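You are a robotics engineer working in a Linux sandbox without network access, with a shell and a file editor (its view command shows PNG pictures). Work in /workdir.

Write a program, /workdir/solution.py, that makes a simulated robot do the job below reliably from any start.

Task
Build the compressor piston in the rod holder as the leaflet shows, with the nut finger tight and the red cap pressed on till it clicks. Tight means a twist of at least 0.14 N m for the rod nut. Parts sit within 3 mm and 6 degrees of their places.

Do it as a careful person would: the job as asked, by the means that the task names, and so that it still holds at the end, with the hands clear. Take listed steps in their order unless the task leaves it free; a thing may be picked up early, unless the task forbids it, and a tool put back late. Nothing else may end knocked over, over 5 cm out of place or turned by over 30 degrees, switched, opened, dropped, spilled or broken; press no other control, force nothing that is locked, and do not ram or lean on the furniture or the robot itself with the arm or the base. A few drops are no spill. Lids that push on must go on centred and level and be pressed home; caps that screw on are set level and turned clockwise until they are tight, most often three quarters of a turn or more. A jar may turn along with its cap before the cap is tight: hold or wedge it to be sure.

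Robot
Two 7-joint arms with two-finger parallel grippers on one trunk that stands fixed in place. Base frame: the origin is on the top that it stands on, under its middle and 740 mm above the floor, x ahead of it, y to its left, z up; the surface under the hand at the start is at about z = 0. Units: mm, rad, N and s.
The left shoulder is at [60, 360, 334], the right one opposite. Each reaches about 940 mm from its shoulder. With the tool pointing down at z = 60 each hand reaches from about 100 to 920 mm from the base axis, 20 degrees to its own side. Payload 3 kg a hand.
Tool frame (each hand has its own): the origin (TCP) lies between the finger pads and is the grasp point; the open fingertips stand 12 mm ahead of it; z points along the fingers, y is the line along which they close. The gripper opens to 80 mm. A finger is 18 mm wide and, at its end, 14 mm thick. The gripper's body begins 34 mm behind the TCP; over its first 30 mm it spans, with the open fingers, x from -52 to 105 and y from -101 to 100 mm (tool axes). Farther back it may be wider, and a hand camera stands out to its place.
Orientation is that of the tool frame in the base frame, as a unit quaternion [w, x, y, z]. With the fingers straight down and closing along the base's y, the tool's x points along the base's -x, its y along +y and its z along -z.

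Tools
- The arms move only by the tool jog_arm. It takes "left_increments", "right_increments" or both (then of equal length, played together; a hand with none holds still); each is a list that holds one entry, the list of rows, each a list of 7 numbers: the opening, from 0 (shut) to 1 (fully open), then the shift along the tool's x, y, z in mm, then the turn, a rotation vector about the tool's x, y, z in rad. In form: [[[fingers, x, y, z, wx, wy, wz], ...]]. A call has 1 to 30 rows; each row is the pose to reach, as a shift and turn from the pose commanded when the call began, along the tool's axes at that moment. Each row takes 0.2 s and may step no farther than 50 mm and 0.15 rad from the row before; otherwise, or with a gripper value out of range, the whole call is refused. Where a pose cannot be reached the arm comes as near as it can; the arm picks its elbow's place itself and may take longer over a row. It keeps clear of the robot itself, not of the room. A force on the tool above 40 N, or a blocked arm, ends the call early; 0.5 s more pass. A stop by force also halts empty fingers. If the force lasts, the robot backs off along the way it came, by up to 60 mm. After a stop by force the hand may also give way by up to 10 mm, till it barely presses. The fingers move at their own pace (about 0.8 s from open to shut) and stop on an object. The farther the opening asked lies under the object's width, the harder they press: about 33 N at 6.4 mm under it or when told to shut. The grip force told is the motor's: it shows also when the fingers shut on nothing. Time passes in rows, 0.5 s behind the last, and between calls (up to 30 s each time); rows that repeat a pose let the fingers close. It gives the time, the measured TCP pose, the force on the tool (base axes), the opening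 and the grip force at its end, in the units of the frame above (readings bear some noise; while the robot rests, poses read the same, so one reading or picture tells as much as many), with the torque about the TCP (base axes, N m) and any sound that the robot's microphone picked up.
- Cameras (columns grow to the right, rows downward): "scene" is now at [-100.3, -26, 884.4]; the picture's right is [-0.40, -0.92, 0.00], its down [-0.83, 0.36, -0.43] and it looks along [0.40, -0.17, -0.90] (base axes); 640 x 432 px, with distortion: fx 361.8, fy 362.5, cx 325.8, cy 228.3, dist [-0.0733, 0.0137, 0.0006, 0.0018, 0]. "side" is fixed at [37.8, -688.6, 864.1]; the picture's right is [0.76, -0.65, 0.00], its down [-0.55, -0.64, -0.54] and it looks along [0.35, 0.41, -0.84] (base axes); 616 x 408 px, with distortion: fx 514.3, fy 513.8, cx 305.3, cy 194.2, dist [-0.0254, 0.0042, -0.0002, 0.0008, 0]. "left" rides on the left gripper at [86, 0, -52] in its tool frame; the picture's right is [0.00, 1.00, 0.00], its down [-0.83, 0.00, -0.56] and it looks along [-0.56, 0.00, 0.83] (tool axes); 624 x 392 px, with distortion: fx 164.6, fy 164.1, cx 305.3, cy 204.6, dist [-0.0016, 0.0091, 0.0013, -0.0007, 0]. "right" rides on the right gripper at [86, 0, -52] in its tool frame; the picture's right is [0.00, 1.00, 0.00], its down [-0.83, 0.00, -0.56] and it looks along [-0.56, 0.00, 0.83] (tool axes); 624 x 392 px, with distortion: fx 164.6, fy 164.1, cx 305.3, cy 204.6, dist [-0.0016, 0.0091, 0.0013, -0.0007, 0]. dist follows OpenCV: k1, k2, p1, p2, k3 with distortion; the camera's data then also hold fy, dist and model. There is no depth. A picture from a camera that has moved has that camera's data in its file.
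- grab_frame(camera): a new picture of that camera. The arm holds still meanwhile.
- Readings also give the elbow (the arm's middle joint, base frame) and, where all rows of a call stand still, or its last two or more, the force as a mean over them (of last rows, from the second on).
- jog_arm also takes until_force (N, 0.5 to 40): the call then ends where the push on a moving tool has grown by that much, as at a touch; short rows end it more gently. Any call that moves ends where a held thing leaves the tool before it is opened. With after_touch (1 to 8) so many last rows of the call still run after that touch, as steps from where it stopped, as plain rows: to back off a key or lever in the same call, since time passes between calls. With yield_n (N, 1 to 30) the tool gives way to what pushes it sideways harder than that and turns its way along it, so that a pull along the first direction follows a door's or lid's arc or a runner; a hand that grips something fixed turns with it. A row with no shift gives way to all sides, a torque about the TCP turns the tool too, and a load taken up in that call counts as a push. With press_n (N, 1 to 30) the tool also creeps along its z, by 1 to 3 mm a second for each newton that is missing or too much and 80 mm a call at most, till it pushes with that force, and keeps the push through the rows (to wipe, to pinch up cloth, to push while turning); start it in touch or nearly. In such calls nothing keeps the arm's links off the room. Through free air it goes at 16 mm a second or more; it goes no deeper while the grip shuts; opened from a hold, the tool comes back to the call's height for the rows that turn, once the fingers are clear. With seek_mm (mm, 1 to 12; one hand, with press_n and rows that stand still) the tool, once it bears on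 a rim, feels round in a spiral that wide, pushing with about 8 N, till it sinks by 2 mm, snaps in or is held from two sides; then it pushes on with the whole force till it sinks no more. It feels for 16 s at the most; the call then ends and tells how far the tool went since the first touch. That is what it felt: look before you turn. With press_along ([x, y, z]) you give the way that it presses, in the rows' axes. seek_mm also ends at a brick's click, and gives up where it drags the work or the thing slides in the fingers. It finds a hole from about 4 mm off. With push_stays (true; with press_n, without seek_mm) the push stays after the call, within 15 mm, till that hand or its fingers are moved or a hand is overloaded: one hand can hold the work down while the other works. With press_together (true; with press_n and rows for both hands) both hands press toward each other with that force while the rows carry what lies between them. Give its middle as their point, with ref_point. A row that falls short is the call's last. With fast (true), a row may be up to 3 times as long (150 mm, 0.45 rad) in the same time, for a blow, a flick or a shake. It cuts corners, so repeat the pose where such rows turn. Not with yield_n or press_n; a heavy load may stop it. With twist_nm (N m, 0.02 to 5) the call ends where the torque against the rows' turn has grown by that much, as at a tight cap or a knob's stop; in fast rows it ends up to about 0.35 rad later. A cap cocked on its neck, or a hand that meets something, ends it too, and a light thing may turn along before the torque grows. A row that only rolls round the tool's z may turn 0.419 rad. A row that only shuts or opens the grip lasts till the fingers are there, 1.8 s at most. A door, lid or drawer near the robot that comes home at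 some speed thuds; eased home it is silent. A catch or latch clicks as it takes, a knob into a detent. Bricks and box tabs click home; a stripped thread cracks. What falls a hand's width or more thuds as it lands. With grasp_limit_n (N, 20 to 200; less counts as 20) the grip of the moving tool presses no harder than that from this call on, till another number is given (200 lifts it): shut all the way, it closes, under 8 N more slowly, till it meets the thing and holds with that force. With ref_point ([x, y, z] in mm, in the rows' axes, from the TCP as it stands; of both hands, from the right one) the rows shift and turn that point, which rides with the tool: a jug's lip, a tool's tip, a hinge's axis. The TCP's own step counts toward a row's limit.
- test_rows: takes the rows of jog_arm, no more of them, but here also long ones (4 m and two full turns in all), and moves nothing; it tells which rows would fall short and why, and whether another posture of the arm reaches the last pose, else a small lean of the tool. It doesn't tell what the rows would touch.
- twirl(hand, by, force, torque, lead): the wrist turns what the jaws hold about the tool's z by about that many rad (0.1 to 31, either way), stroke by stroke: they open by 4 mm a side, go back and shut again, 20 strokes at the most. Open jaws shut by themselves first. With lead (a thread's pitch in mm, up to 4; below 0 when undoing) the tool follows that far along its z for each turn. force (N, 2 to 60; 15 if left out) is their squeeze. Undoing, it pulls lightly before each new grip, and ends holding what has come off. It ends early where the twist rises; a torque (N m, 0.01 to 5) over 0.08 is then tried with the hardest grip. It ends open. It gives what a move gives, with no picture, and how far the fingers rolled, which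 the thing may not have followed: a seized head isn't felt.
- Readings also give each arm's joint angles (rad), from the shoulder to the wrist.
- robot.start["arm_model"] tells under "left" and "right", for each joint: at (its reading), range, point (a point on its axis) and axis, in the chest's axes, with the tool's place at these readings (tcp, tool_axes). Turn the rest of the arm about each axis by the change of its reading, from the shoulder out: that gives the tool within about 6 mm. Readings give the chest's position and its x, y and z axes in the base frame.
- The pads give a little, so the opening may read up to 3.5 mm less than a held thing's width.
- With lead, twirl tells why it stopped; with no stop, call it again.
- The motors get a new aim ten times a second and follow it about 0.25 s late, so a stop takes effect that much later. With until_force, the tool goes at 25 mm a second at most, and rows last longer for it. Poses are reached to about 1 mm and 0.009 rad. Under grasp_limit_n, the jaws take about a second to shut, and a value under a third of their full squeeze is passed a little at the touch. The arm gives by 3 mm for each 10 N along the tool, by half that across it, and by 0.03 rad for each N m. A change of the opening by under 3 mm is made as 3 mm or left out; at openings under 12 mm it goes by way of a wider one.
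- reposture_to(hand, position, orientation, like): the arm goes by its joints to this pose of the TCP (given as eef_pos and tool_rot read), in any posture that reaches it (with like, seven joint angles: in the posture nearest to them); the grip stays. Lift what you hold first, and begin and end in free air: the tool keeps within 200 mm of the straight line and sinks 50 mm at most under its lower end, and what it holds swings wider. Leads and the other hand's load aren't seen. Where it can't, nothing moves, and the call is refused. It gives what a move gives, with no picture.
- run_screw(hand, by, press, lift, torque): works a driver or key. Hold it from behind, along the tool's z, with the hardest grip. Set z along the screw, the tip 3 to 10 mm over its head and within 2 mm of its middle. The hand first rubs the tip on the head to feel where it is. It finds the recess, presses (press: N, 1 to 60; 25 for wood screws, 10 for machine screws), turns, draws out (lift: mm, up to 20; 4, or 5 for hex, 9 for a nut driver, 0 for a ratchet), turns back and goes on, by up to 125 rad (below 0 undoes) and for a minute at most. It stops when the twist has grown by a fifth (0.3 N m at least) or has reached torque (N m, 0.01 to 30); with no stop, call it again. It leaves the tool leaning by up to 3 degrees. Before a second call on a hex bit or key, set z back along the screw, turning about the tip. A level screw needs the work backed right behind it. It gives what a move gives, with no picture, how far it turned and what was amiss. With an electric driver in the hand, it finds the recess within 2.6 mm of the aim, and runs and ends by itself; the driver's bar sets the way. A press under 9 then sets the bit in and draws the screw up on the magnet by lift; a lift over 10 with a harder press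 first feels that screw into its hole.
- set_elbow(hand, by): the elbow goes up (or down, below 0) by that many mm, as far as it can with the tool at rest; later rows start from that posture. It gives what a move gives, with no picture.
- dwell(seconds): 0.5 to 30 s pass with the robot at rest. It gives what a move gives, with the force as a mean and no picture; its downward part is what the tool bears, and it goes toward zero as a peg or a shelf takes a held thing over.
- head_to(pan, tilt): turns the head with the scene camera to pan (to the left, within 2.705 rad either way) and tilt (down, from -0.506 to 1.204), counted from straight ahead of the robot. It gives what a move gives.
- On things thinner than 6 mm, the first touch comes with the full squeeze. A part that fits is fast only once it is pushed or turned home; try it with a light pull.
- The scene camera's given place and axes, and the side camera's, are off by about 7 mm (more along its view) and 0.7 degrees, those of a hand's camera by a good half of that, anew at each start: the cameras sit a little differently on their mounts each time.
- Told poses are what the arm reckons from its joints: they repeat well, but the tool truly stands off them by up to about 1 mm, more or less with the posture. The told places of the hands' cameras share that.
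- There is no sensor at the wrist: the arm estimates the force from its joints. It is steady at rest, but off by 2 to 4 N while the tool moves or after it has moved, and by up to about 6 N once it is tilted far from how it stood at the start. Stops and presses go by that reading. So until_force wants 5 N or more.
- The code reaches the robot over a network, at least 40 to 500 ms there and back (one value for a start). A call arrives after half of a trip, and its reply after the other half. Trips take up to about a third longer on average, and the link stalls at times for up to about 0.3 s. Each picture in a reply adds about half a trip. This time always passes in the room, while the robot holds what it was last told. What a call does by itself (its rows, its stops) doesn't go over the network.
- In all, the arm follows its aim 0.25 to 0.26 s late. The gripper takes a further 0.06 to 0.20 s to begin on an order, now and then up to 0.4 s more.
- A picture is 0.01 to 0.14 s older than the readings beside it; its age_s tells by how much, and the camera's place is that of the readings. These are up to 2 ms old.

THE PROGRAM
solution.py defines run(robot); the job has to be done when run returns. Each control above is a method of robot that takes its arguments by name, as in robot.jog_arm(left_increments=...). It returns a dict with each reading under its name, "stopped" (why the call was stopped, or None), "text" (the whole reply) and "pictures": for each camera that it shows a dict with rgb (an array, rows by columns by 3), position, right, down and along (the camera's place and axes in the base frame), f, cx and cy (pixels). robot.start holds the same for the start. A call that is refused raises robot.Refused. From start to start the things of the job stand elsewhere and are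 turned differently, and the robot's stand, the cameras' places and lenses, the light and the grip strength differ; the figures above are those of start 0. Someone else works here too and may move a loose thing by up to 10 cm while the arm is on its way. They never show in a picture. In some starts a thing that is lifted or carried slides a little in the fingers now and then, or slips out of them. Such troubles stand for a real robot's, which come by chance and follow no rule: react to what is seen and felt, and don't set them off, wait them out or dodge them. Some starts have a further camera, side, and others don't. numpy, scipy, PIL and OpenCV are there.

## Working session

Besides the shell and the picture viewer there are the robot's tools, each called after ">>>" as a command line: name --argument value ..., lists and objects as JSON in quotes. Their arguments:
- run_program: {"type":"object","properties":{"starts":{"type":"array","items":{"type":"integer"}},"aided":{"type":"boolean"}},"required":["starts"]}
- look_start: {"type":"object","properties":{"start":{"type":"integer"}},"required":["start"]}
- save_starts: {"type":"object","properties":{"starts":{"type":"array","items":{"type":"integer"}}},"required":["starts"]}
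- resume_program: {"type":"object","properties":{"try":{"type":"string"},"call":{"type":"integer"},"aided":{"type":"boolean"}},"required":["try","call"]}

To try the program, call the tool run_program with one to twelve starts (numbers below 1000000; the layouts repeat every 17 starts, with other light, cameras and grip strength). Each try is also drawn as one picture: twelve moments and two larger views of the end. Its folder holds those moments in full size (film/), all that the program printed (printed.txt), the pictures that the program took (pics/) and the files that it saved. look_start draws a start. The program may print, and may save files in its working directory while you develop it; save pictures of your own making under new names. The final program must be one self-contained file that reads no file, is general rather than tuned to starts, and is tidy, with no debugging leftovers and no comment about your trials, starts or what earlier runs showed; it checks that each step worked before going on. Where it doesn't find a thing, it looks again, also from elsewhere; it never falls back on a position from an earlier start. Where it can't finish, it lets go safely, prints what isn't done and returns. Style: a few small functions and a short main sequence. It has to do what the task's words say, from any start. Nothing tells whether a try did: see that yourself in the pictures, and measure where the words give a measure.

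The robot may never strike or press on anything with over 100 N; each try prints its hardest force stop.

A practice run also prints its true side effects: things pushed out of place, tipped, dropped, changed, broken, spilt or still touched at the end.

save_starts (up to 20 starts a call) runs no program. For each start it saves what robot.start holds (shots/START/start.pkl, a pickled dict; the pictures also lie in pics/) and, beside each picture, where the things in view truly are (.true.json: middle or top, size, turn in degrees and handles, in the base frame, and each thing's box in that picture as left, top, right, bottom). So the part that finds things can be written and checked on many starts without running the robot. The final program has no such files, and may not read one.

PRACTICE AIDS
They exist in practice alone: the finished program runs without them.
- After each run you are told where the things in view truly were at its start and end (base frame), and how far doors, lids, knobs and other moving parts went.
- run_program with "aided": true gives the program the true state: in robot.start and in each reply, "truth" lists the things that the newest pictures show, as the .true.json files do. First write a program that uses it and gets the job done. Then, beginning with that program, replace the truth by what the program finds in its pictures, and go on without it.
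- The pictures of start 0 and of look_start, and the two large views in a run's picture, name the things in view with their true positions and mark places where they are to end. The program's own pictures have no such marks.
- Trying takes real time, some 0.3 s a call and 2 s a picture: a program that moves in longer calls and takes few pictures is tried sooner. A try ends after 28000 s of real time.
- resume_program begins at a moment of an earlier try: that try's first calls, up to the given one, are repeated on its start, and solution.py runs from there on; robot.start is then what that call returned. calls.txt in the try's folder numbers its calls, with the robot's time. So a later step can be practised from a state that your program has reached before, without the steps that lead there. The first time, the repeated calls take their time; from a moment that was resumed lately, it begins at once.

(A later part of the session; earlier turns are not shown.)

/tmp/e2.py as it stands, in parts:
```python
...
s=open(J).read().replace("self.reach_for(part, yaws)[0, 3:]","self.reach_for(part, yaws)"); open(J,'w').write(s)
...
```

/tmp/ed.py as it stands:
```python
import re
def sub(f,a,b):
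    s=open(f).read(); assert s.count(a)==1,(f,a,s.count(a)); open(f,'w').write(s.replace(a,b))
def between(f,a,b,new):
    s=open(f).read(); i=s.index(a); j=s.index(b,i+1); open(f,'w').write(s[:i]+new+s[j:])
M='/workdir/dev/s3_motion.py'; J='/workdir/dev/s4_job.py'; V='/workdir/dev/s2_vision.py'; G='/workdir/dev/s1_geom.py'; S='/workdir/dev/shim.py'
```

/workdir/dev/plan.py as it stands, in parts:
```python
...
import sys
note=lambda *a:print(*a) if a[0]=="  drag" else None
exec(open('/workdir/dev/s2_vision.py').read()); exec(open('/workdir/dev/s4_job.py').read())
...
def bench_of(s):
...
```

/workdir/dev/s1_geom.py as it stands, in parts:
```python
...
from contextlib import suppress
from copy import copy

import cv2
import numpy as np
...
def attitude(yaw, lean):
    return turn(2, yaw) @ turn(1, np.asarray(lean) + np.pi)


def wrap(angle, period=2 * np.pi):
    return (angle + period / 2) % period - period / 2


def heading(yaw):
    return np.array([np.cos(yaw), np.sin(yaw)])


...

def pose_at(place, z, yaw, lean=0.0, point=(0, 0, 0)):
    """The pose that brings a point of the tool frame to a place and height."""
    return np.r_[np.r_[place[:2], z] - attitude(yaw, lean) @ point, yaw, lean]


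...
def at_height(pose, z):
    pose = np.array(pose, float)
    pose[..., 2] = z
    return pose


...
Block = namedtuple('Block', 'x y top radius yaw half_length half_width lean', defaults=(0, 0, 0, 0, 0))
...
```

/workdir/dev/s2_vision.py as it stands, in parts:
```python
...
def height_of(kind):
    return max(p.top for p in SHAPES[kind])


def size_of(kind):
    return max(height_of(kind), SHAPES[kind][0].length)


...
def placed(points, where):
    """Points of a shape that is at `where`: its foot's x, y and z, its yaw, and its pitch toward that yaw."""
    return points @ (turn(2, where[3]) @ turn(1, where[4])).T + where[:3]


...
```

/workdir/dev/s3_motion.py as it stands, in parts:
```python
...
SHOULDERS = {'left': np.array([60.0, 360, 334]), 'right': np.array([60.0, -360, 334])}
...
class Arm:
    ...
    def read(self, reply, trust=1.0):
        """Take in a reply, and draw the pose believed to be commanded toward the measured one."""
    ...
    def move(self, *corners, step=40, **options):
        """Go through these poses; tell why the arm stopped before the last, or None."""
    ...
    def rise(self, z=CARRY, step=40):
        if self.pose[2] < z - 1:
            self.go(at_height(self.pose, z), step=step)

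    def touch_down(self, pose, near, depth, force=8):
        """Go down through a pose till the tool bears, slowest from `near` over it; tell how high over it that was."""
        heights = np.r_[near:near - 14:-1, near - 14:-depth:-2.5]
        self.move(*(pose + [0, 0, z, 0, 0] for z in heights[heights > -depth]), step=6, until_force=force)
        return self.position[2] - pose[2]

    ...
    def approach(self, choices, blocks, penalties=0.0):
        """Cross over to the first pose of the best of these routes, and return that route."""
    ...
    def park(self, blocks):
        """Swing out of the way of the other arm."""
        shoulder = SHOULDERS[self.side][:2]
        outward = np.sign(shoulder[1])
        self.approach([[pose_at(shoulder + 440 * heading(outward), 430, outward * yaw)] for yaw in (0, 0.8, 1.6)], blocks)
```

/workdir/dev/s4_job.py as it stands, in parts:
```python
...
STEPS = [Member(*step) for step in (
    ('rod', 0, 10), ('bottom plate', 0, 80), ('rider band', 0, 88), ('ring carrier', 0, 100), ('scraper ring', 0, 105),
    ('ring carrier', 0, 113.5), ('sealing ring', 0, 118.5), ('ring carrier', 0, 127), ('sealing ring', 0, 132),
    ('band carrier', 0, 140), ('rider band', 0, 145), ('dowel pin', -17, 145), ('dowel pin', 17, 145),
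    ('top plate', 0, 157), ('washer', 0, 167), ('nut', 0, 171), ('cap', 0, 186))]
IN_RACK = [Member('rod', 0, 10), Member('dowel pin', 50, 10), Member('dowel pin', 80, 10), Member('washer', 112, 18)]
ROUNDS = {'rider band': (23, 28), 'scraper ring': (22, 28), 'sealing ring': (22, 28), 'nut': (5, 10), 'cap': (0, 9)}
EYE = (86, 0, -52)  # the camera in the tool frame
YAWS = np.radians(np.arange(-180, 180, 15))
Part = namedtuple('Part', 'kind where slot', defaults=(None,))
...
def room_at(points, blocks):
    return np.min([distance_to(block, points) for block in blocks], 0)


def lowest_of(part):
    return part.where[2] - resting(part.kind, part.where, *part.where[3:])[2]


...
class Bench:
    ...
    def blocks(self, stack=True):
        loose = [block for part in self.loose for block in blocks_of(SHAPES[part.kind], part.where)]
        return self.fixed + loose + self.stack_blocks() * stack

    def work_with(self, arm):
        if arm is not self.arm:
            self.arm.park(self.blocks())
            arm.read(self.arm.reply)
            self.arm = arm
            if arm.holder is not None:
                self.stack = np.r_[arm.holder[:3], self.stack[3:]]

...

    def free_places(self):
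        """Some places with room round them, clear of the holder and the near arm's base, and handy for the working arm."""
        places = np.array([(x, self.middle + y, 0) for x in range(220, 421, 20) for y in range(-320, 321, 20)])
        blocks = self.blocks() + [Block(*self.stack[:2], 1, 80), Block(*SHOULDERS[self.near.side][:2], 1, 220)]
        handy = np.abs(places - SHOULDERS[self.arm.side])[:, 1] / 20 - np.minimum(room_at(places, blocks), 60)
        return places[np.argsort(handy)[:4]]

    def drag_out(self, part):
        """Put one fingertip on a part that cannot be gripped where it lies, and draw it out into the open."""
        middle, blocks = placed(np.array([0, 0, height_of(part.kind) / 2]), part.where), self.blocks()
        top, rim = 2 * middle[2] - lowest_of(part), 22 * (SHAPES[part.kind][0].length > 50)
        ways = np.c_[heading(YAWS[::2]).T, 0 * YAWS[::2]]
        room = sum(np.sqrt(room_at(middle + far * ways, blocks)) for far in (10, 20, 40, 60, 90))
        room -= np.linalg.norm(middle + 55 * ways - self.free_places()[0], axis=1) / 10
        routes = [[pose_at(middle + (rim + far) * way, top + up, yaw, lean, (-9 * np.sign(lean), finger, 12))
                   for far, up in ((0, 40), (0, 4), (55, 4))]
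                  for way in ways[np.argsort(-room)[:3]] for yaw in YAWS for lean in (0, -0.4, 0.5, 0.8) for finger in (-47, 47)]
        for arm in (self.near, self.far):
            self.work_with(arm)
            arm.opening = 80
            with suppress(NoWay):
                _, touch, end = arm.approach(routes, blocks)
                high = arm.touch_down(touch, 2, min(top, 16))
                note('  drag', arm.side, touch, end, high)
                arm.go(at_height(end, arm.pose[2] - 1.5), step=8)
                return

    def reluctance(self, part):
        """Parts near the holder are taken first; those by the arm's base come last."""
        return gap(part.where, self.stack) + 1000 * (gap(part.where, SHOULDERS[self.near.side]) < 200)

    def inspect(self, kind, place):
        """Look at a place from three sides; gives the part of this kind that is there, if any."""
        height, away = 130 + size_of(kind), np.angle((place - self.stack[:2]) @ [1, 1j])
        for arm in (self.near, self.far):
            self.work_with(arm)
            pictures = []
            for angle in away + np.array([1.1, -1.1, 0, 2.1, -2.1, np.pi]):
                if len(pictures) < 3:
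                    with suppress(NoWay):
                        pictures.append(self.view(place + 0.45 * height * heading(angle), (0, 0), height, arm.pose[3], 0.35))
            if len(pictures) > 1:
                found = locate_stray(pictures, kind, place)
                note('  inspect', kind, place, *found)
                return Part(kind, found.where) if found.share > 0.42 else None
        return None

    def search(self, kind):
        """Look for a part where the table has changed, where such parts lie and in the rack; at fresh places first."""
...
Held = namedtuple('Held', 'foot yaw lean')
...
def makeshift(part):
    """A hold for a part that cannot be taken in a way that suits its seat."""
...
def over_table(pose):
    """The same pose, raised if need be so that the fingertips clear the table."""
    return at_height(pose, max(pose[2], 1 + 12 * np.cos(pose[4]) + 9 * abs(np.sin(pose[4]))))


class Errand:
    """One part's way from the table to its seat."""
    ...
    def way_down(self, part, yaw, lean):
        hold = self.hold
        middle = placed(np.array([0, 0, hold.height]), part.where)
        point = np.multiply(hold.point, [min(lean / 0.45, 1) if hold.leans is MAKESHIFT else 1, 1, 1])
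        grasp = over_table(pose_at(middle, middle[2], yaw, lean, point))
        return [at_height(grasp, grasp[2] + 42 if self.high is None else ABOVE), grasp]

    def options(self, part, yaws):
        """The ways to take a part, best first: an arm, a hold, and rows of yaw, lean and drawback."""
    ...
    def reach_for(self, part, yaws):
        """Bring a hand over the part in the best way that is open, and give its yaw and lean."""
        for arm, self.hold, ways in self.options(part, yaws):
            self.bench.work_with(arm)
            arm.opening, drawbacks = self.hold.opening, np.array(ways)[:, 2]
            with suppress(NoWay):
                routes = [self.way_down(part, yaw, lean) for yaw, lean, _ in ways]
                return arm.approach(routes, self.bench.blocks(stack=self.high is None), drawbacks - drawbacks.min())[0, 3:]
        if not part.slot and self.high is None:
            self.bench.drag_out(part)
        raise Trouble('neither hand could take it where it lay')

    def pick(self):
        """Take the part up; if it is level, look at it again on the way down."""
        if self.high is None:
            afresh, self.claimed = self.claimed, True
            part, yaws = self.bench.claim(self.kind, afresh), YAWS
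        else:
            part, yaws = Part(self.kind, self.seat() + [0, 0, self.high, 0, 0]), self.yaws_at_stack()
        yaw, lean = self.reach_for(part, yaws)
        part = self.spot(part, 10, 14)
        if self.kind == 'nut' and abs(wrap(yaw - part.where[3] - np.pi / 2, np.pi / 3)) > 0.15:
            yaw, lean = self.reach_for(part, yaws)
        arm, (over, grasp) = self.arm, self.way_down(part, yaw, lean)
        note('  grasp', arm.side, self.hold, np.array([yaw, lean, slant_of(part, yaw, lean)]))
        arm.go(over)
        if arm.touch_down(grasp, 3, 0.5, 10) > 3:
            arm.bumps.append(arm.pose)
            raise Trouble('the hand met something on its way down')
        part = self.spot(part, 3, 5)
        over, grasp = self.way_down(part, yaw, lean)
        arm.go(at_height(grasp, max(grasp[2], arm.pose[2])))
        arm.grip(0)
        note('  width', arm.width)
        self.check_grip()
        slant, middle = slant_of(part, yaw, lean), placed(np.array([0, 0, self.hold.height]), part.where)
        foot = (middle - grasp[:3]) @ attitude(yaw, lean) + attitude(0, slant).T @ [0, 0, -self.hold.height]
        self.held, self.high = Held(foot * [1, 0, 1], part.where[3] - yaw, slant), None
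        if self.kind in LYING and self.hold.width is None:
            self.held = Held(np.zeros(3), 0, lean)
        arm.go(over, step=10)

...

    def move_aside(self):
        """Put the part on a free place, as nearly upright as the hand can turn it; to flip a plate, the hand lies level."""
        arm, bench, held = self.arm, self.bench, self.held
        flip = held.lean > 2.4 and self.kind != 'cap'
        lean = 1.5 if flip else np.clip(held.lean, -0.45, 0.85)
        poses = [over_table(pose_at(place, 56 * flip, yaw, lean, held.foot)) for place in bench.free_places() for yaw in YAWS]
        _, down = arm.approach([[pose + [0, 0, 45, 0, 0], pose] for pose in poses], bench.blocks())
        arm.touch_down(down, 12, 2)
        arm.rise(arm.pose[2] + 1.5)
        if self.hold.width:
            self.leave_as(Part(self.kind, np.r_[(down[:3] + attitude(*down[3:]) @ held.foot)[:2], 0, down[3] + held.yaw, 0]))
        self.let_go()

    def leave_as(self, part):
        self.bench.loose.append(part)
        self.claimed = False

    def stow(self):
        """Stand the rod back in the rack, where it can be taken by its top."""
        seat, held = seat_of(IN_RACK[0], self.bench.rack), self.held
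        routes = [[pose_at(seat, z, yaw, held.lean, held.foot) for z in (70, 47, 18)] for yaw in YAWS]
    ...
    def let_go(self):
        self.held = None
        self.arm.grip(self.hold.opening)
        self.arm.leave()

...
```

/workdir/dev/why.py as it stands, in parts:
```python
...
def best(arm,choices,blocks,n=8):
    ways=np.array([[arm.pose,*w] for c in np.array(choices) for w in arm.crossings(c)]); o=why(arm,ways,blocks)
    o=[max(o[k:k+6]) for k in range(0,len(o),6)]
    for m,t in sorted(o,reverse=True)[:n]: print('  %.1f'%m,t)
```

```bash
cd /workdir; ls runs/041_start138 | head; ls runs/041_start138/film; grep -n "dwell" runs/041_start138/log.txt runs/041_start140/log.txt runs/041_start141/log.txt | cut -c1-160; head -60 runs/041_start138/log.txt | grep -E "loose|fixtures|holder|rack"
```

```text
calls.txt
film
film.png
log.txt
p006.pkl
p009.pkl
p012.pkl
p015.pkl
p020.pkl
p028.pkl
00_0s.png
01_36s.png
02_77s.png
03_102s.png
04_145s.png
05_217s.png
06_312s.png
07_436s.png
08_602s.png
09_710s.png
10_845s.png
11_954s.png
runs/041_start138/log.txt:91:80 dwell r build_in/build_in/deliver/_dropping_pick t 136.8 p [297.6, -729.9, 428.9] w 80.0 F [0.6, 0.8, 0.6] q [-0.02, -0.58, -0.7
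runs/041_start140/log.txt:198:161 dwell r build_in/build_in/deliver/_dropping_pick t 301.7 p [298.6, -728.6, 430.7] w 80.0 F [0.1, 0.8, 0.6] q [-0.35, -0.46, -0
runs/041_start141/log.txt:212:180 dwell r build_in/build_in/deliver/_dropping_pick t 373.5 p [335.2, -393.4, 176.3] w 67.2 F [3.7, 1.1, -0.3] q [-0.55, -0.13, 0
runs/041_start141/log.txt:350:290 dwell r build_in/build_in/deliver/_dropping_pick t 591.9 p [213.1, 122.2, 216.7] w 52.8 F [3.8, -1.2, -1.9] q [0.64, 0.42, 0.5
runs/041_start141/log.txt:424:349 dwell r build_in/build_in/deliver/_dropping_pick t 705.3 p [213.8, -425.0, 255.1] w 67.2 F [2.1, 0.3, 0.6] q [-0.31, -0.63, -0
fixtures [0.86, 0.71, 0.68] [360.0, 220.0, 0.0, -1.54, 0.0] [544.0, 404.0, 0.0, -1.14, 0.0] [486.0, -30.0, 0.0, -1.41, 0.0]
holder [360.46, 221.07, 0.0, -1.57, 0.0] 0.42
rack [523.23, 452.89, 0.0, -1.16, 0.0] 0.45 238.83 [565.02, 358.08, 0.0, 1.99, 0.0] 0.24 -91.67
  loose rod [523.23, 452.89, 10.0, -1.16, 0.0]
  loose dowel pin [543.37, 407.13, 10.0, -1.16, 0.0]
  loose dowel pin [555.45, 379.67, 10.0, -1.16, 0.0]
  loose washer [568.34, 350.38, 18.0, -1.16, 0.0]
  loose rider band [354.0, -128.0, 0.0, 0.0, 0.0]
  loose rider band [206.0, -76.0, 0.0, 0.0, 0.0]
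  loose scraper ring [326.0, -22.0, 0.0, 0.0, 0.0]
  loose sealing ring [156.0, 36.0, 0.0, 0.0, 0.0]
  loose sealing ring [286.0, 140.0, 0.0, 0.0, 0.0]
  loose nut [344.0, 66.0, 0.0, 0.0, 0.0]
  loose cap [358.0, 112.0, 0.0, 0.0, 0.0]
  loose bottom plate [380.0, 330.0, 0.0, 1.22, 0.0]
  loose ring carrier [242.0, 228.0, 0.0, 2.44, 0.0]
  loose ring carrier [176.0, 442.0, 0.0, 1.05, 0.0]
  loose ring carrier [222.0, 530.0, 0.0, 1.4, 0.0]
  loose band carrier [358.0, 406.0, 0.0, 1.75, 0.0]
  loose top plate [338.0, 564.0, 0.0, 1.22, 0.0]
```

```bash
cd /workdir; cat > dev/t17.py <<'EOF'
from why import *
b=bench_of(138%17); Arm.look=lambda self:None
b.far.park(b.blocks())
b.loose=[p for p in b.loose if p.kind!='rod']
e=Errand(b,STEPS[0])
for where in ([377.5, 379.35, 26.99, 3.73, 1.7],[312.07, 141.16, 24.41, 4.18, 1.68]):
    part=Part('rod',np.array(where))
    for arm,hold,ways in e.options(part,YAWS):
        if arm is b.near and hold.width:
            e.hold=hold; arm.opening=hold.opening
            print(where,[(round(w[0],2),round(w[1],2)) for w in ways])
            best(arm,[e.way_down(part,y,l) for y,l,_ in ways],b.blocks())
print([ (i,round(k.x),round(k.y),round(k.top)) for i,k in enumerate(b.blocks())])
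EOF
dev/py dev/t17.py; sed -n 300,316p dev/s4_job.py
```

```text
[377.5, 379.35, 26.99, 3.73, 1.7] [(np.float64(6.87), np.float64(-0.1)), (np.float64(6.87), np.float64(-0.3)), (np.float64(6.87), np.float64(-0.45))]
  -27.7 yaw 34 lean -0.30 short 0.14 slack -0.37 j6 room (3, (2, 29, 39)) fixed (77, (7, 13, 2)) self (-17, (5, 26, 1)) low 186 n 30
  -35.2 yaw 34 lean -0.10 short 0.20 slack -0.13 j4 room (5, (2, 29, 39)) fixed (112, (8, 23, 2)) self (11, (5, 28, 1)) low 200 n 30
  -58.5 yaw 34 lean -0.45 short 0.28 slack -0.24 j4 room (8, (2, 29, 39)) fixed (71, (6, 29, 2)) self (-28, (1, 29, 0)) low 174 n 30
[312.07, 141.16, 24.41, 4.18, 1.68] [(np.float64(7.32), np.float64(-0.08)), (np.float64(7.32), np.float64(-0.28)), (np.float64(7.32), np.float64(-0.43))]
  2.1 yaw 59 lean -0.28 short 0.04 slack 0.12 j7 room (22, (14, 28, 20)) fixed (12, (4, 28, 8)) self (148, (5, 27, 1)) low 192 n 29
  -1.5 yaw 59 lean -0.08 short 0.08 slack -0.03 j7 room (38, (17, 28, 48)) fixed (47, (2, 28, 10)) self (141, (5, 27, 1)) low 199 n 29
  -12.8 yaw -301 lean -0.43 short 0.02 slack -0.26 j7 room (5, (14, 28, 20)) fixed (80, (3, 27, 10)) self (161, (5, 27, 0)) low 183 n 29
[(0, 1000, 0, 450), (1, 360, 220, 8), (2, 360, 220, 44), (3, 580, -70, 270), (4, 544, 403, 10), (5, 523, 451, 36), (6, 543, 405, 17), (7, 556, 378, 17), (8, 569, 349, 18), (9, 543, 405, 30), (10, 556, 378, 30), (11, 569, 349, 22), (12, 380, 328, 8), (13, 380, 328, 20), (14, 206, -77, 12), (15, 241, 226, 5), (16, 241, 226, 14), (17, 326, -24, 8), (18, 176, 441, 5), (19, 176, 441, 14), (20, 284, 139, 8), (21, 222, 529, 5), (22, 222, 529, 14), (23, 153, 35, 8), (24, 358, 406, 5), (25, 358, 406, 17), (26, 354, -129, 12), (27, 337, 564, 10), (28, 344, 64, 12)]

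    def options(self, part, yaws):
        """The ways to take a part, best first: an arm, a hold, and rows of yaw, lean and drawback."""
        near, far = self.bench.near, self.bench.far
        hold = LYING.get(self.kind) if part.where[4] else HOLDS[self.kind]
        if hold:
            low_on_rod = 10 < self.step.z < 100  # there the camera would meet the rod at steeper slants
            slants = hold.leans[:1] if low_on_rod else hold.leans
            yaws = part.where[3] + np.array([0, np.pi]) if part.where[4] else yaws
            off_flats = np.abs(wrap(yaws - part.where[3] - np.pi / 2, np.pi / 3)) * (self.kind == 'nut')
            ways = [(yaw, slant - slant_of(part, yaw, 0), k / 2 + 5 * off) for yaw, off in zip(yaws, off_flats)
                    for k, slant in enumerate(slants)]
            ways = [way for way in ways if -0.47 < way[1] < 0.92]
            yield from ((arm, hold, ways) for arm in (near, far) if ways and (arm is near or self.kind != 'rod'))
        if not part.slot and self.high is None:
            skews = np.abs(np.sin(YAWS) * np.sin(part.where[4]))
            ways = [(yaw, lean, abs(lean) + 3 * skew + 4 * max(abs(slant_of(part, yaw, lean) - 0.2), 0.65))
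```

View /workdir/runs/041_start138/film.png

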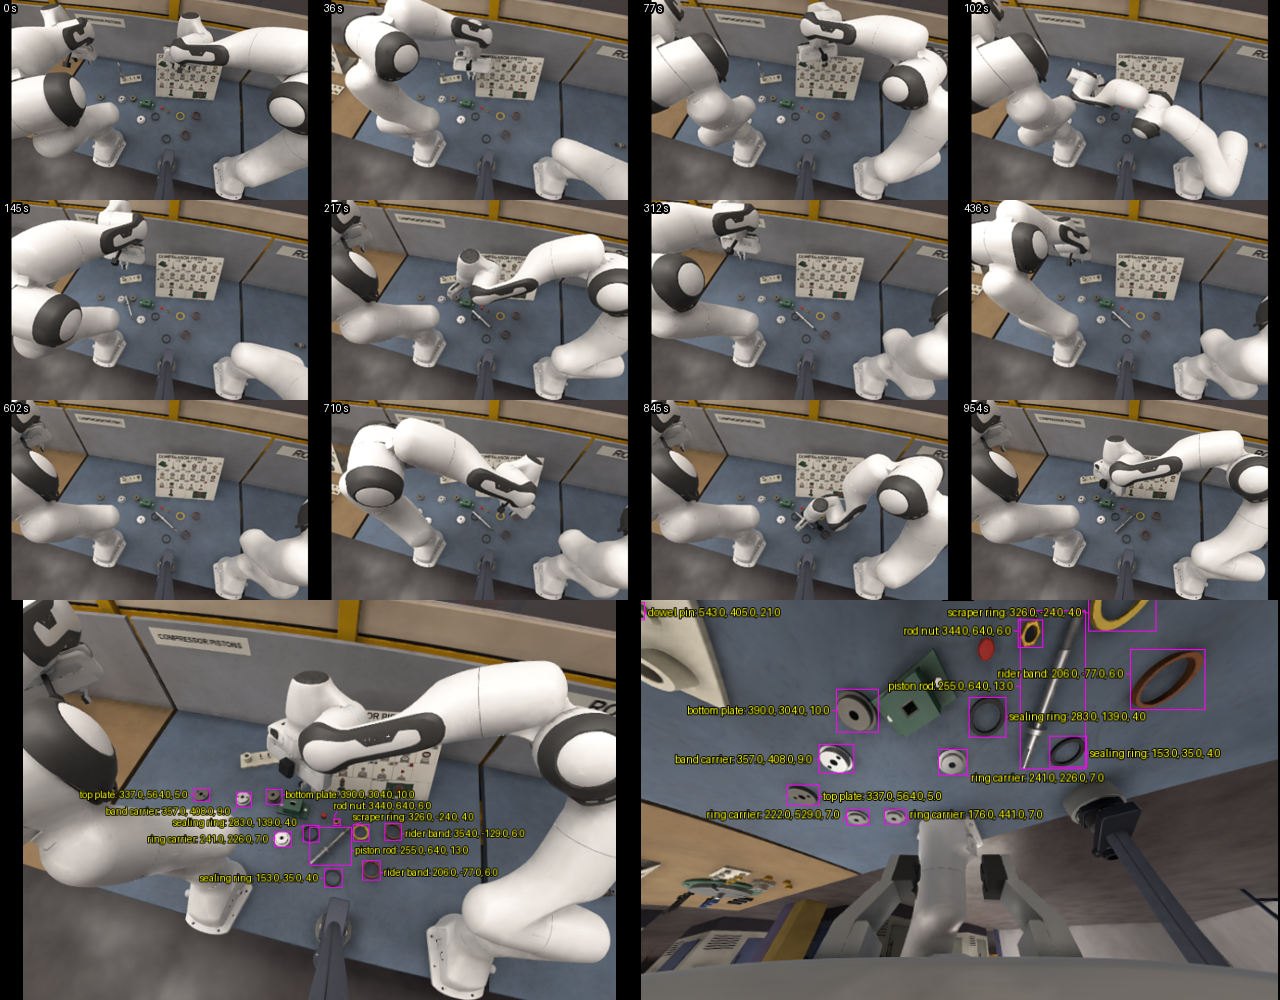

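```bash
cd /workdir; head -60 runs/041_start141/log.txt | grep -E "fixtures|holder|rack"; cat > dev/t18.py <<'EOF'
from why import *
import re
b=bench_of(141%17); Arm.look=lambda self:None
L=open('/workdir/runs/041_start141/log.txt').read()
leaflet=np.array(eval(re.findall(r'\[[^\]]*\]',re.search(r'^fixtures.*',L,re.M).group(0))[3]))
print(b.fixed[3]); b.fixed[3]=Block(*placed(np.array([0, 85, 270]), leaflet), 0, leaflet[3], 215, 105, 0.46); print(b.fixed[3])
b.far.park(b.blocks()); b.built=STEPS[:8]
b.loose=[p for p in b.loose if p.kind not in ('rod','bottom plate','ring carrier','scraper ring','sealing ring')]
e=Errand(b,STEPS[8])
for where in ([452.1,-218.9,0,0,0],[448.09, -269.04, 0.0, 0.5, 0.0]):
    part=Part('sealing ring',np.array(where))
    for arm,hold,ways in e.options(part,YAWS):
        if arm is b.near:
            e.hold=hold; arm.opening=hold.opening
            print(where,hold)
            best(arm,[e.way_down(part,y,l) for y,l,_ in ways],b.blocks(),5)
print([ (i,round(k.x),round(k.y),round(k.top)) for i,k in enumerate(b.blocks())])
EOF
dev/py dev/t18.py
```

```text
fixtures [0.83, 0.76, 0.59] [358.0, -182.0, 0.0, -1.54, 0.0] [508.0, -22.0, 0.0, -1.7, 0.0] [492.0, -374.0, 0.0, -1.65, 0.0]
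holder [360.04, -179.64, 0.0, -1.56, 0.0] 0.44
rack [518.94, 31.1, 0.0, -1.71, 0.0] 0.49 297.16 [505.09, -71.96, 0.0, 1.44, 0.0] 0.27 -49.26
Block(x=np.float64(580.0), y=np.float64(-380.0), top=270, radius=0, yaw=-1.5707963267948966, half_length=215, half_width=105, lean=0.46)
Block(x=np.float64(576.7335274185831), y=np.float64(-380.72527554857237), top=np.float64(270.0), radius=0, yaw=np.float64(-1.65), half_length=215, half_width=105, lean=0.46)
[452.1, -218.9, 0, 0, 0] Hold(leans=(0.72, 0.82), point=(-8, 0, 11), height=3, opening=72, width=55)
  -24.8 yaw 240 lean 0.82 short 0.15 slack -0.24 j7 room (-21, (3, 32, 39)) fixed (189, (8, 14, 2)) self (31, (4, 25, 0)) low 110 n 33
  -25.2 yaw 240 lean 0.72 short 0.04 slack -0.47 j7 room (-22, (24, 32, 21)) fixed (192, (8, 14, 2)) self (47, (4, 28, 0)) low 140 n 33
  -27.0 yaw 195 lean 0.82 short 0.05 slack -0.19 j5 room (-24, (19, 32, 25)) fixed (163, (8, 23, 2)) self (80, (5, 22, 0)) low 141 n 33
  -27.0 yaw 195 lean 0.72 short 0.12 slack -0.07 j5 room (-24, (20, 32, 25)) fixed (208, (7, 0, 1)) self (134, (5, 31, 3)) low 153 n 33
  -27.0 yaw 120 lean 0.82 short 0.03 slack 0.45 j4 room (-24, (19, 32, 37)) fixed (171, (8, 27, 2)) self (152, (5, 29, 0)) low 141 n 33
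[452.1, -218.9, 0, 0, 0] Hold(leans=(0, 0.25, 0.5, -0.25, -0.45), point=(-8, 0, 11), height=3, opening=72, width=55)
  -10.0 yaw 15 lean -0.25 short 0.07 slack 0.25 j6 room (-6, (27, 32, 38)) fixed (208, (7, 0, 1)) self (135, (2, 32, 0)) low 188 n 33
  -12.5 yaw 0 lean 0.25 short 0.02 slack 0.52 j4 room (-9, (3, 32, 19)) fixed (177, (8, 26, 2)) self (238, (5, 28, 10)) low 191 n 33
  -13.0 yaw -45 lean -0.25 short 0.03 slack -0.24 j7 room (-10, (2, 32, 20)) fixed (208, (7, 0, 1)) self (162, (5, 31, 0)) low 191 n 33
  -13.1 yaw 0 lean 0.00 short 0.05 slack 0.36 j4 room (-10, (24, 32, 20)) fixed (159, (8, 26, 2)) self (176, (5, 31, 0)) low 196 n 33
  -16.3 yaw -45 lean 0.00 short 0.07 slack 0.36 j4 room (-13, (3, 32, 39)) fixed (140, (8, 26, 2)) self (164, (5, 31, 0)) low 196 n 33
[448.09, -269.04, 0.0, 0.5, 0.0] Hold(leans=(0.72, 0.82), point=(-8, 0, 11), height=3, opening=72, width=55)
  -7.4 yaw -135 lean 0.82 short 0.04 slack 0.14 j4 room (-4, (3, 32, 48)) fixed (122, (7, 26, 2)) self (126, (5, 27, 1)) low 141 n 33
  -8.4 yaw -135 lean 0.72 short 0.05 slack 0.17 j4 room (-5, (3, 32, 48)) fixed (116, (7, 26, 2)) self (130, (5, 28, 1)) low 153 n 33
  -15.2 yaw -150 lean 0.82 short 0.03 slack 0.08 j5 room (-12, (24, 31, 21)) fixed (153, (8, 26, 2)) self (109, (5, 29, 3)) low 141 n 33
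  -16.4 yaw -150 lean 0.72 short 0.03 slack 0.04 j5 room (-13, (27, 31, 21)) fixed (152, (8, 24, 2)) self (124, (5, 29, 3)) low 153 n 33
  -24.8 yaw 240 lean 0.82 short 0.05 slack -0.29 j7 room (-21, (3, 32, 39)) fixed (189, (8, 14, 2)) self (25, (4, 24, 0)) low 113 n 33
[448.09, -269.04, 0.0, 0.5, 0.0] Hold(leans=(0, 0.25, 0.5, -0.25, -0.45), point=(-8, 0, 11), height=3, opening=72, width=55)
  5.2 yaw -16 lean 0.00 short 0.06 slack 0.30 j4 room (8, (3, 32, 19)) fixed (150, (8, 26, 2)) self (160, (5, 31, 0)) low 196 n 33
  4.5 yaw -1 lean 0.00 short 0.05 slack 0.30 j4 room (7, (3, 32, 19)) fixed (157, (8, 26, 2)) self (164, (5, 31, 0)) low 196 n 33
  2.0 yaw 14 lean 0.00 short 0.02 slack 0.30 j4 room (5, (27, 32, 41)) fixed (175, (8, 26, 2)) self (170, (5, 30, 0)) low 196 n 33
  -3.2 yaw -16 lean -0.45 short 0.09 slack 0.05 j6 room (5, (1, 32, 20)) fixed (125, (8, 27, 2)) self (67, (5, 29, 0)) low 156 n 33
  -6.1 yaw -16 lean -0.25 short 0.04 slack -0.12 j7 room (-1, (3, 26, 46)) fixed (208, (7, 0, 1)) self (147, (5, 30, 0)) low 191 n 33
[(0, 1000, 0, 450), (1, 360, -180, 8), (2, 360, -180, 44), (3, 577, -381, 270), (4, 511, -21, 10), (5, 518, 31, 36), (6, 511, -19, 17), (7, 507, -48, 17), (8, 502, -80, 18), (9, 511, -19, 30), (10, 507, -48, 30), (11, 502, -80, 22), (12, 234, -510, 12), (13, 324, 33, 5), (14, 324, 33, 17), (15, 414, -497, 12), (16, 407, 136, 10), (17, 388, -272, 12), (18, 360, -180, 45), (19, 360, -180, 73), (20, 360, -180, 80), (21, 360, -180, 195), (22, 360, -180, 88), (23, 360, -180, 100), (24, 360, -180, 100), (25, 360, -180, 105), (26, 360, -180, 114), (27, 360, -180, 113), (28, 360, -180, 118), (29, 360, -180, 127), (30, 360, -180, 126), (31, 360, -180, 132), (32, 360, -180, 140)]
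```

View /workdir/runs/041_start141/film.png

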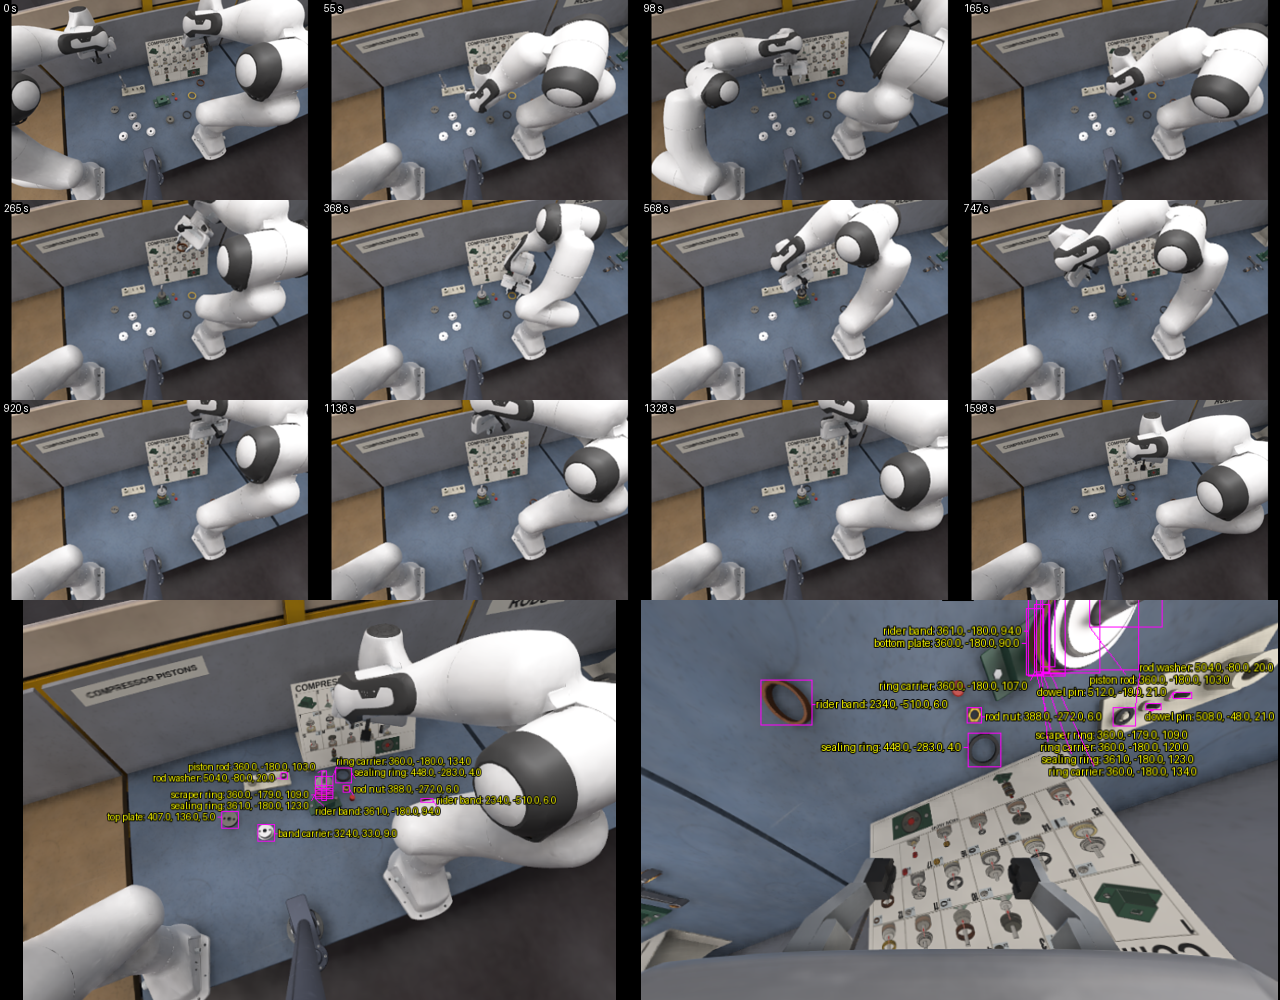

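```bash
cd /workdir; grep -n "drag_out" runs/041_start141/log.txt | head -12 | cut -c1-260; cat dev/t10.py; cat dev/fake.py
```

```text
593:501 jog_arm r build_in/build_in/deliver/_dropping_pick/pick/reach_for/drag_out/approach/go t 1001.1 p [441.1, -283.7, 60.3] w 79.8 F [-0.6, -1.6, 0.1] q [0.08, 0.2, 0.09, 2.74, -0.09, 0.19, 0.52]   
594:502 jog_arm r build_in/build_in/deliver/_dropping_pick/pick/reach_for/drag_out/touch_down t 1005.1 p [440.6, -284.3, 20.3] w 79.8 F [0.2, -0.1, -0.3] q [0.12, 0.35, 0.04, 2.71, -0.12, 0.08, 0.55] {'until_force': 8}  
596:503 jog_arm r build_in/build_in/deliver/_dropping_pick/pick/reach_for/drag_out/go t 1006.2 p [440.3, -287.1, 20.2] w 79.8 F [0.8, -0.9, 1.4] q [0.13, 0.35, 0.03, 2.71, -0.13, 0.08, 0.55]   STOP stopped in row 2 (right hand): the force on the tool passed it
640:544 jog_arm r build_in/build_in/deliver/_dropping_pick/pick/reach_for/drag_out/approach/go t 1098.8 p [441.7, -287.3, 60.4] w 79.8 F [0.1, 0.5, 0.2] q [0.05, 0.2, 0.11, 2.74, -0.11, 0.19, 0.53]   
641:545 jog_arm r build_in/build_in/deliver/_dropping_pick/pick/reach_for/drag_out/touch_down t 1102.9 p [442.1, -286.5, 20.0] w 79.8 F [0.8, -0.7, 1.0] q [0.09, 0.35, 0.06, 2.71, -0.16, 0.08, 0.56] {'until_force': 8}  
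643:546 jog_arm r build_in/build_in/deliver/_dropping_pick/pick/reach_for/drag_out/go t 1105.5 p [440.5, -342.6, 18.5] w 79.8 F [0.5, -1.3, 1.8] q [-0.03, 0.35, 0.04, 2.73, -0.18, 0.06, 0.44]   
688:588 jog_arm r build_in/build_in/deliver/_dropping_pick/pick/reach_for/drag_out/approach/go t 1202.8 p [427.8, -285.2, 59.9] w 80.1 F [0.8, -1.8, 0.0] q [0.03, 0.18, 0.14, 2.78, -0.13, 0.18, 0.82]   
689:589 jog_arm r build_in/build_in/deliver/_dropping_pick/pick/reach_for/drag_out/touch_down t 1207.1 p [428.8, -285.6, 19.9] w 80.1 F [-0.5, 0.3, 0.5] q [0.09, 0.34, 0.06, 2.74, -0.19, 0.05, 0.86] {'until_force': 8}  
691:590 jog_arm r build_in/build_in/deliver/_dropping_pick/pick/reach_for/drag_out/go t 1209.6 p [428.5, -342.5, 18.1] w 80.1 F [-0.2, 0.8, -1.7] q [-0.03, 0.34, 0.02, 2.76, -0.23, 0.04, 0.74]   
735:631 jog_arm r build_in/build_in/deliver/_dropping_pick/pick/reach_for/drag_out/approach/go t 1303.7 p [430.8, -304.6, 60.2] w 79.8 F [0.1, 0.7, -1.2] q [0.06, 0.18, 0.07, 2.78, -0.08, 0.18, 0.48]   
736:632 jog_arm r build_in/build_in/deliver/_dropping_pick/pick/reach_for/drag_out/touch_down t 1307.8 p [430.8, -304.2, 20.1] w 79.4 F [0.3, -1.9, -0.7] q [0.08, 0.34, 0.04, 2.75, -0.11, 0.05, 0.49] {'until_force': 8}  
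738:633 jog_arm r build_in/build_in/deliver/_dropping_pick/pick/reach_for/drag_out/go t 1310.4 p [402.6, -351.0, 18.8] w 79.8 F [0.5, 0.3, 0.5] q [0.0, 0.31, -0.01, 2.84, -0.16, -0.0, 0.41]   
"""which places round the stack can be got at"""
from plan import *
import time
def probe(layout,nb,kind,where):
    b=bench_of(layout); b.built=STEPS[:nb]; Arm.look=lambda self:None
    b.loose=[p for p in b.loose if p.kind in ('top plate','nut','cap','washer') and gap(p.where,where)>60]
    b.far.park(b.blocks())
    e=Errand(b,next(s for s in STEPS if s.kind==kind)); t=time.time()
    try:
        yaw,lean=e.reach_for(Part(kind,where),YAWS); return '%s %s y%.0f l%.2f a%d %ds'%('F' if b.arm is b.far else 'N','M' if e.hold.leans is MAKESHIFT else 'D',np.degrees(wrap(yaw)),lean,e.hold.point[1],time.time()-t)
    except Trouble: return 'no grasp %ds'%(time.time()-t)
C=[(10,12,'dowel pin',np.r_[401.56,235.64,2.9,0.94,1.57]),(11,12,'dowel pin',np.r_[535.8,255.26,12.08,3.34,1.57]),(12,15,'nut',np.r_[413,225,0,0.3,0]),(9,15,'nut',np.r_[438.15,163.18,9.5,5.97,1.57])]
C+=[(12,15,'nut',np.r_[x,y,0,0.3,0]) for x,y in ((402,220),(318,220),(360,286),(360,154),(402,250),(402,190))]
if __name__=='__main__':
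    for c in C[int(sys.argv[1])::2]: print(c[:3],c[3][:2],probe(*c),flush=True)
"""kinematic stand-in for the robot, for trying the planner offline"""
import pickle
exec(open('/workdir/dev/s1_geom.py').read()); exec(open('/workdir/dev/s3_motion.py').read())
class Fake:
    class Refused(Exception): pass
    def __init__(s, start):
        st = pickle.load(open(f'/workdir/shots/{start}/start.pkl', 'rb')); s.q = {k: np.array(st[k + '_joint angles']) for k in ('left', 'right')}
        s.t = 0; s.homes = 0; s.Refused = Fake.Refused; s.start = s.reply(); s.st = st
    def reply(s):
        r = dict(stopped=None, text='every row is in reach', time=s.t)
        for k, q in s.q.items():
            p, R = frames(k, q)[-1]
            r.update({k + '_eef_pos': p.tolist(), k + '_tool_rot': np.roll(Rotation.from_matrix(R).as_quat(), 1).tolist(), k + '_joint angles': q.tolist(), k + '_gripper_width': 80})
        return r
    def test_rows(s, **kw): return s.reply()
    def reposture_to(s, hand, like, **kw): s.q[hand] = np.array(like); s.t += 5; s.homes += 1; return s.reply()
    def jog_arm(s, **kw):
        k = 'left' if 'left_increments' in kw else 'right'; rows = np.array(kw[k + '_increments'][0]); p, R = frames(k, s.q[k])[-1]
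        assert len(rows) <= 30
        d = np.diff(np.r_[np.zeros((1, 3)), rows[:, 1:4]], axis=0); assert np.linalg.norm(d, axis=1).max() < 50
        P = p + rows[:, 1:4] @ R.T; Rs = R @ Rotation.from_rotvec(rows[:, 4:]).as_matrix()
        yaw = np.arctan2(-Rs[:, 0, 1], Rs[:, 1, 1]); lean = np.arctan2(-(Rs[:, :2, 2] * heading(yaw).T).sum(1), -Rs[:, 2, 2])
        q, short = follow(k, s.q[k], np.c_[P, yaw, lean][None]); s.q[k] = q[0, -1]; s.t += 0.2 * len(rows) + 0.8
        return s.reply()
```

```bash
cd /workdir; cat > /tmp/e1.py <<'EOF'
exec(open('/tmp/ed.py').read())
between(J,"    def free_places(self):","    def reluctance(",'''    def free_places(self):
        """Some places with room round them, apart from each other and handy for both arms; the best first."""
        places = np.array([(x, self.middle + y, 0) for x in range(220, 421, 20) for y in range(-380, 381, 20)])
        blocks = self.blocks() + [Block(*self.stack[:2], 1, 80)] + [Block(*s[:2], 1, 220) for s in SHOULDERS.values()]
        found = []
        for _ in range(4):
            found.append(places[np.argmax(np.minimum(room_at(places, blocks), 60) - np.abs(places[:, 1]) / 20)])
            blocks.append(Block(*found[-1][:2], 1, 5))
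        return found

    def push_out(self, part):
        """Push a part that cannot be gripped where it lies into the open, with a fingertip behind it or in its hole."""
        middle, blocks = placed(np.array([0, 0, height_of(part.kind) / 2]), part.where), self.blocks()
        middle[2] = lowest_of(part) + 2
        start = 0 if part.kind in RINGS else -min(size_of(part.kind), 54) / 2 - 14
        ways = np.c_[heading(YAWS).T, 0 * YAWS]
        room = sum(np.sqrt(room_at(middle + far * ways, blocks)) for far in (10, 20, 40, 60, 90))
        room += np.minimum(room_at(middle + start * ways, blocks), 14) * 2
        room -= np.linalg.norm(middle + 55 * ways - self.free_places()[0], axis=1) / 10
        routes = [[pose_at(middle + far * way, middle[2] + up, yaw, lean, (-9 * np.sign(lean), finger, 12))
                   for far, up in ((start, 45), (start, 0), (55, 0))]
                  for way in ways[np.argsort(-room)[:6:2]] for yaw in YAWS for lean in (0, -0.4, 0.5, 0.8) for finger in (-47, 47)]
        for arm in (self.near, self.far):
            self.work_with(arm)
            arm.opening = 80
            with suppress(NoWay):
                _, behind, end = arm.approach(routes, blocks)
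                high = arm.touch_down(behind, 10, 0.5)
                note('  push', arm.side, behind, end, high)
                arm.move(at_height(end, arm.pose[2] + 0.5), step=6, until_force=12)
                return

''')
sub(J,"self.bench.drag_out(part)","self.bench.push_out(part)")
sub(J,"ROUNDS = {","RINGS = ('rider band', 'scraper ring', 'sealing ring')\nROUNDS = {")
between(J,"    def move_aside(self):","    def leave_as(",'''    def move_aside(self):
        """Put the part on a free place: as nearly upright as the hand can turn it, a lying rod with its top to the near arm."""
        arm, bench, held = self.arm, self.bench, self.held
        flip = held.lean > 2.4 and self.kind != 'cap'
        stances = (56, 1.5, 0) if flip else (0, np.clip(held.lean, -0.45, 0.85), 0), (0, arm.pose[4], 10)
        routes, drawbacks = [], []
        for (rank, place), yaw, (z, lean, drawback) in product(enumerate(bench.free_places()), YAWS, stances):
            down = over_table(pose_at(place, z, yaw, lean, held.foot))
            askew = wrap(yaw + held.yaw - bearing(place, SHOULDERS[bench.near.side])) * (self.kind == 'rod')
            routes.append([at_height(down, down[2] + 45), down])
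            drawbacks.append(drawback + rank / 3 + 2 * askew ** 2)
        _, down = arm.approach(routes, bench.blocks(), drawbacks)
        note('  aside', arm.side, down, held.lean)
        arm.touch_down(down, 12, 2)
        arm.rise(arm.pose[2] + 1.5)
        if self.hold.width and abs(down[4] - held.lean) < 0.1:
            self.leave_as(Part(self.kind, np.r_[(down[:3] + attitude(*down[3:]) @ held.foot)[:2], 0, down[3] + held.yaw, 0]))
        self.let_go()

''')
sub(J,"self.held = Held(np.zeros(3), 0, lean)","self.held = Held(np.zeros(3), self.held.yaw, lean)")
sub(J,"np.angle((place - self.stack[:2]) @ [1, 1j])","bearing(self.stack, place)")
sub(G,'''def pose_at(''','''def bearing(one, other):
    """The yaw from one place toward another."""
    return np.angle((other[:2] - one[:2]) @ [1, 1j])


def pose_at(''')
sub(G,"from copy import copy\n","from copy import copy\nfrom itertools import product\n")
EOF
python /tmp/e1.py; sed -i 's/a\[0\]=="  drag"/a[0] in ("  push","  aside")/' dev/plan.py
cat > dev/t19.py <<'EOF'
"""flips and lying rods on free places, offline"""
from plan import *
import time
Arm.look=lambda self:None
def fresh(layout,nb):
    b=bench_of(layout); b.built=STEPS[:nb]
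    for st in STEPS[:nb+1]:
        c=[p for p in b.loose if p.kind==st.kind]
        if c: q=min(c,key=b.reluctance); b.loose=[p for p in b.loose if p is not q]
    b.far.park(b.blocks()); return b
note=lambda *a:log.append(a)
for layout in range(int(sys.argv[1]),17,2):
    out=[]
    for who in ('near','far'):
        log=[]; b=fresh(layout,3); b.work_with(getattr(b,who)); e=Errand(b,STEPS[3]); e.hold=makeshift(Part('ring carrier',np.r_[0,0,0,0,3.14]))
        e.held=Held(np.array([-2,0,3.]),0,2.9); t=time.time()
        try: e.move_aside(); out.append('%s flip %s %ds'%(who,log[-1][2][[0,1,4]].round(1).tolist(),time.time()-t))
        except Trouble: out.append(who+' flip NOWAY')
        for hy in (0,np.pi):
            log=[]; b=fresh(layout,0); b.work_with(getattr(b,who)); e=Errand(b,STEPS[0]); e.hold=makeshift(Part('rod',np.r_[0,0,0,0,1.65]))
            e.held=Held(np.zeros(3),hy,0)
            try:
                e.move_aside(); d=log[-1][2]; y=d[3]+hy
                part=Part('rod',np.r_[d[:2]-100*heading(y),20,y,1.65]); b.push_out=lambda p:None
                e.reach_for(part,YAWS); out.append('rod '+('ok' if e.found_lying else 'MAKESHIFT %s'%d.round(1).tolist()))
            except Trouble: out.append('rod NOWAY')
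    print(layout,out,flush=True)
EOF
nproc; (dev/py dev/t19.py 0 > /tmp/a0 2>&1 & dev/py dev/t19.py 1 > /tmp/a1 2>&1; wait); cat /tmp/a0 /tmp/a1
```

```text
2
  aside right [237.53095243 -41.42550528  58.20720158   3.66519143   1.5       ] 2.9
Traceback (most recent call last):
  File "/workdir/dev/t19.py", line 17, in <module>
    try: e.move_aside(); out.append('%s flip %s %ds'%(who,log[-1][2][[0,1,4]].round(1).tolist(),time.time()-t))
                                                          ~~~^^^^
IndexError: list index out of range
  aside left [319.26210417  -2.75386473  58.20720158  -1.83259571   1.5       ] 2.9
Traceback (most recent call last):
  File "/workdir/dev/t19.py", line 17, in <module>
    try: e.move_aside(); out.append('%s flip %s %ds'%(who,log[-1][2][[0,1,4]].round(1).tolist(),time.time()-t))
                                                          ~~~^^^^
IndexError: list index out of range
```

```bash
cd /workdir; sed -i 's/^note=lambda \*a:log.append(a)/import plan; plan.note=lambda *a:log.append(a)/' dev/t19.py; (dev/py dev/t19.py 0 > /tmp/a0 2>&1 & dev/py dev/t19.py 1 > /tmp/a1 2>&1; wait); cat /tmp/a0 /tmp/a1
```

```text
0 ['near flip [237.5, -41.4, 1.5] 2s', 'rod ok', 'rod ok', 'far flip [420.7, 102.8, 1.5] 2s', 'rod ok', 'rod ok']
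2 ['near flip [239.3, -2.8, 1.5] 2s', 'rod ok', 'rod ok', 'far flip [240.0, -2.9, 1.5] 2s', 'rod ok', 'rod ok']
4 ['near flip [340.0, -62.9, 1.5] 2s', 'rod ok', 'rod ok', 'far flip [340.7, -62.8, 1.5] 2s', 'rod ok', 'rod ok']
6 ['near flip [378.0, -42.0, 1.5] 2s', 'rod ok', 'rod ok', 'far flip [379.3, -42.8, 1.5] 2s', 'rod ok', 'rod ok']
8 ['near flip [359.3, -102.8, 1.5] 2s', 'rod ok', 'rod ok', 'far flip [360.0, -102.9, 1.5] 3s', 'rod ok', 'rod ok']
10 ['near flip [340.0, -62.9, 1.5] 3s', 'rod ok', 'rod ok', 'far flip [340.7, -62.8, 1.5] 3s', 'rod ok', 'rod ok']
12 ['near flip [220.7, -82.8, 1.5] 3s', 'rod ok', 'rod ok', 'far flip [221.4, -82.5, 1.5] 2s', 'rod ok', 'rod ok']
14 ['near flip [379.3, 102.8, 1.5] 2s', 'rod ok', 'rod ok', 'far flip [380.7, 102.8, 1.5] 2s', 'rod ok', 'rod ok']
16 ['near flip [240.0, -2.9, 1.5] 4s', 'rod ok', 'rod ok', 'far flip [242.0, -2.0, 1.5] 2s', 'rod ok', 'rod ok']
1 ['near flip [319.3, -2.8, 1.5] 2s', 'rod ok', 'rod ok', 'far flip [320.7, -2.8, 1.5] 3s', 'rod ok', 'rod ok']
3 ['near flip [280.7, -62.8, 1.5] 2s', 'rod ok', 'rod ok', 'far flip [281.4, -62.5, 1.5] 2s', 'rod ok', 'rod ok']
5 ['near flip [421.4, 2.5, 1.5] 5s', 'rod ok', 'rod ok', 'far flip [300.7, 122.8, 1.5] 2s', 'rod ok', 'rod ok']
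7 ['near flip [300.0, -82.9, 1.5] 2s', 'rod ok', 'rod ok', 'far flip [301.4, -82.5, 1.5] 2s', 'rod ok', 'rod ok']
9 ['near flip [260.7, -42.8, 1.5] 3s', 'rod ok', 'rod ok', 'far flip [260.7, -42.8, 1.5] 3s', 'rod ok', 'rod ok']
11 ['near flip [220.7, -102.8, 1.5] 2s', 'rod ok', 'rod ok', 'far flip [277.2, -60.7, 1.5] 2s', 'rod ok', 'rod ok']
13 ['near flip [220.7, -2.8, 1.5] 3s', 'rod ok', 'rod ok', 'far flip [221.4, -2.5, 1.5] 2s', 'rod ok', 'rod ok']
15 ['near flip [260.7, -2.8, 1.5] 2s', 'rod ok', 'rod ok', 'far flip [261.4, -2.5, 1.5] 2s', 'rod ok', 'rod ok']
```

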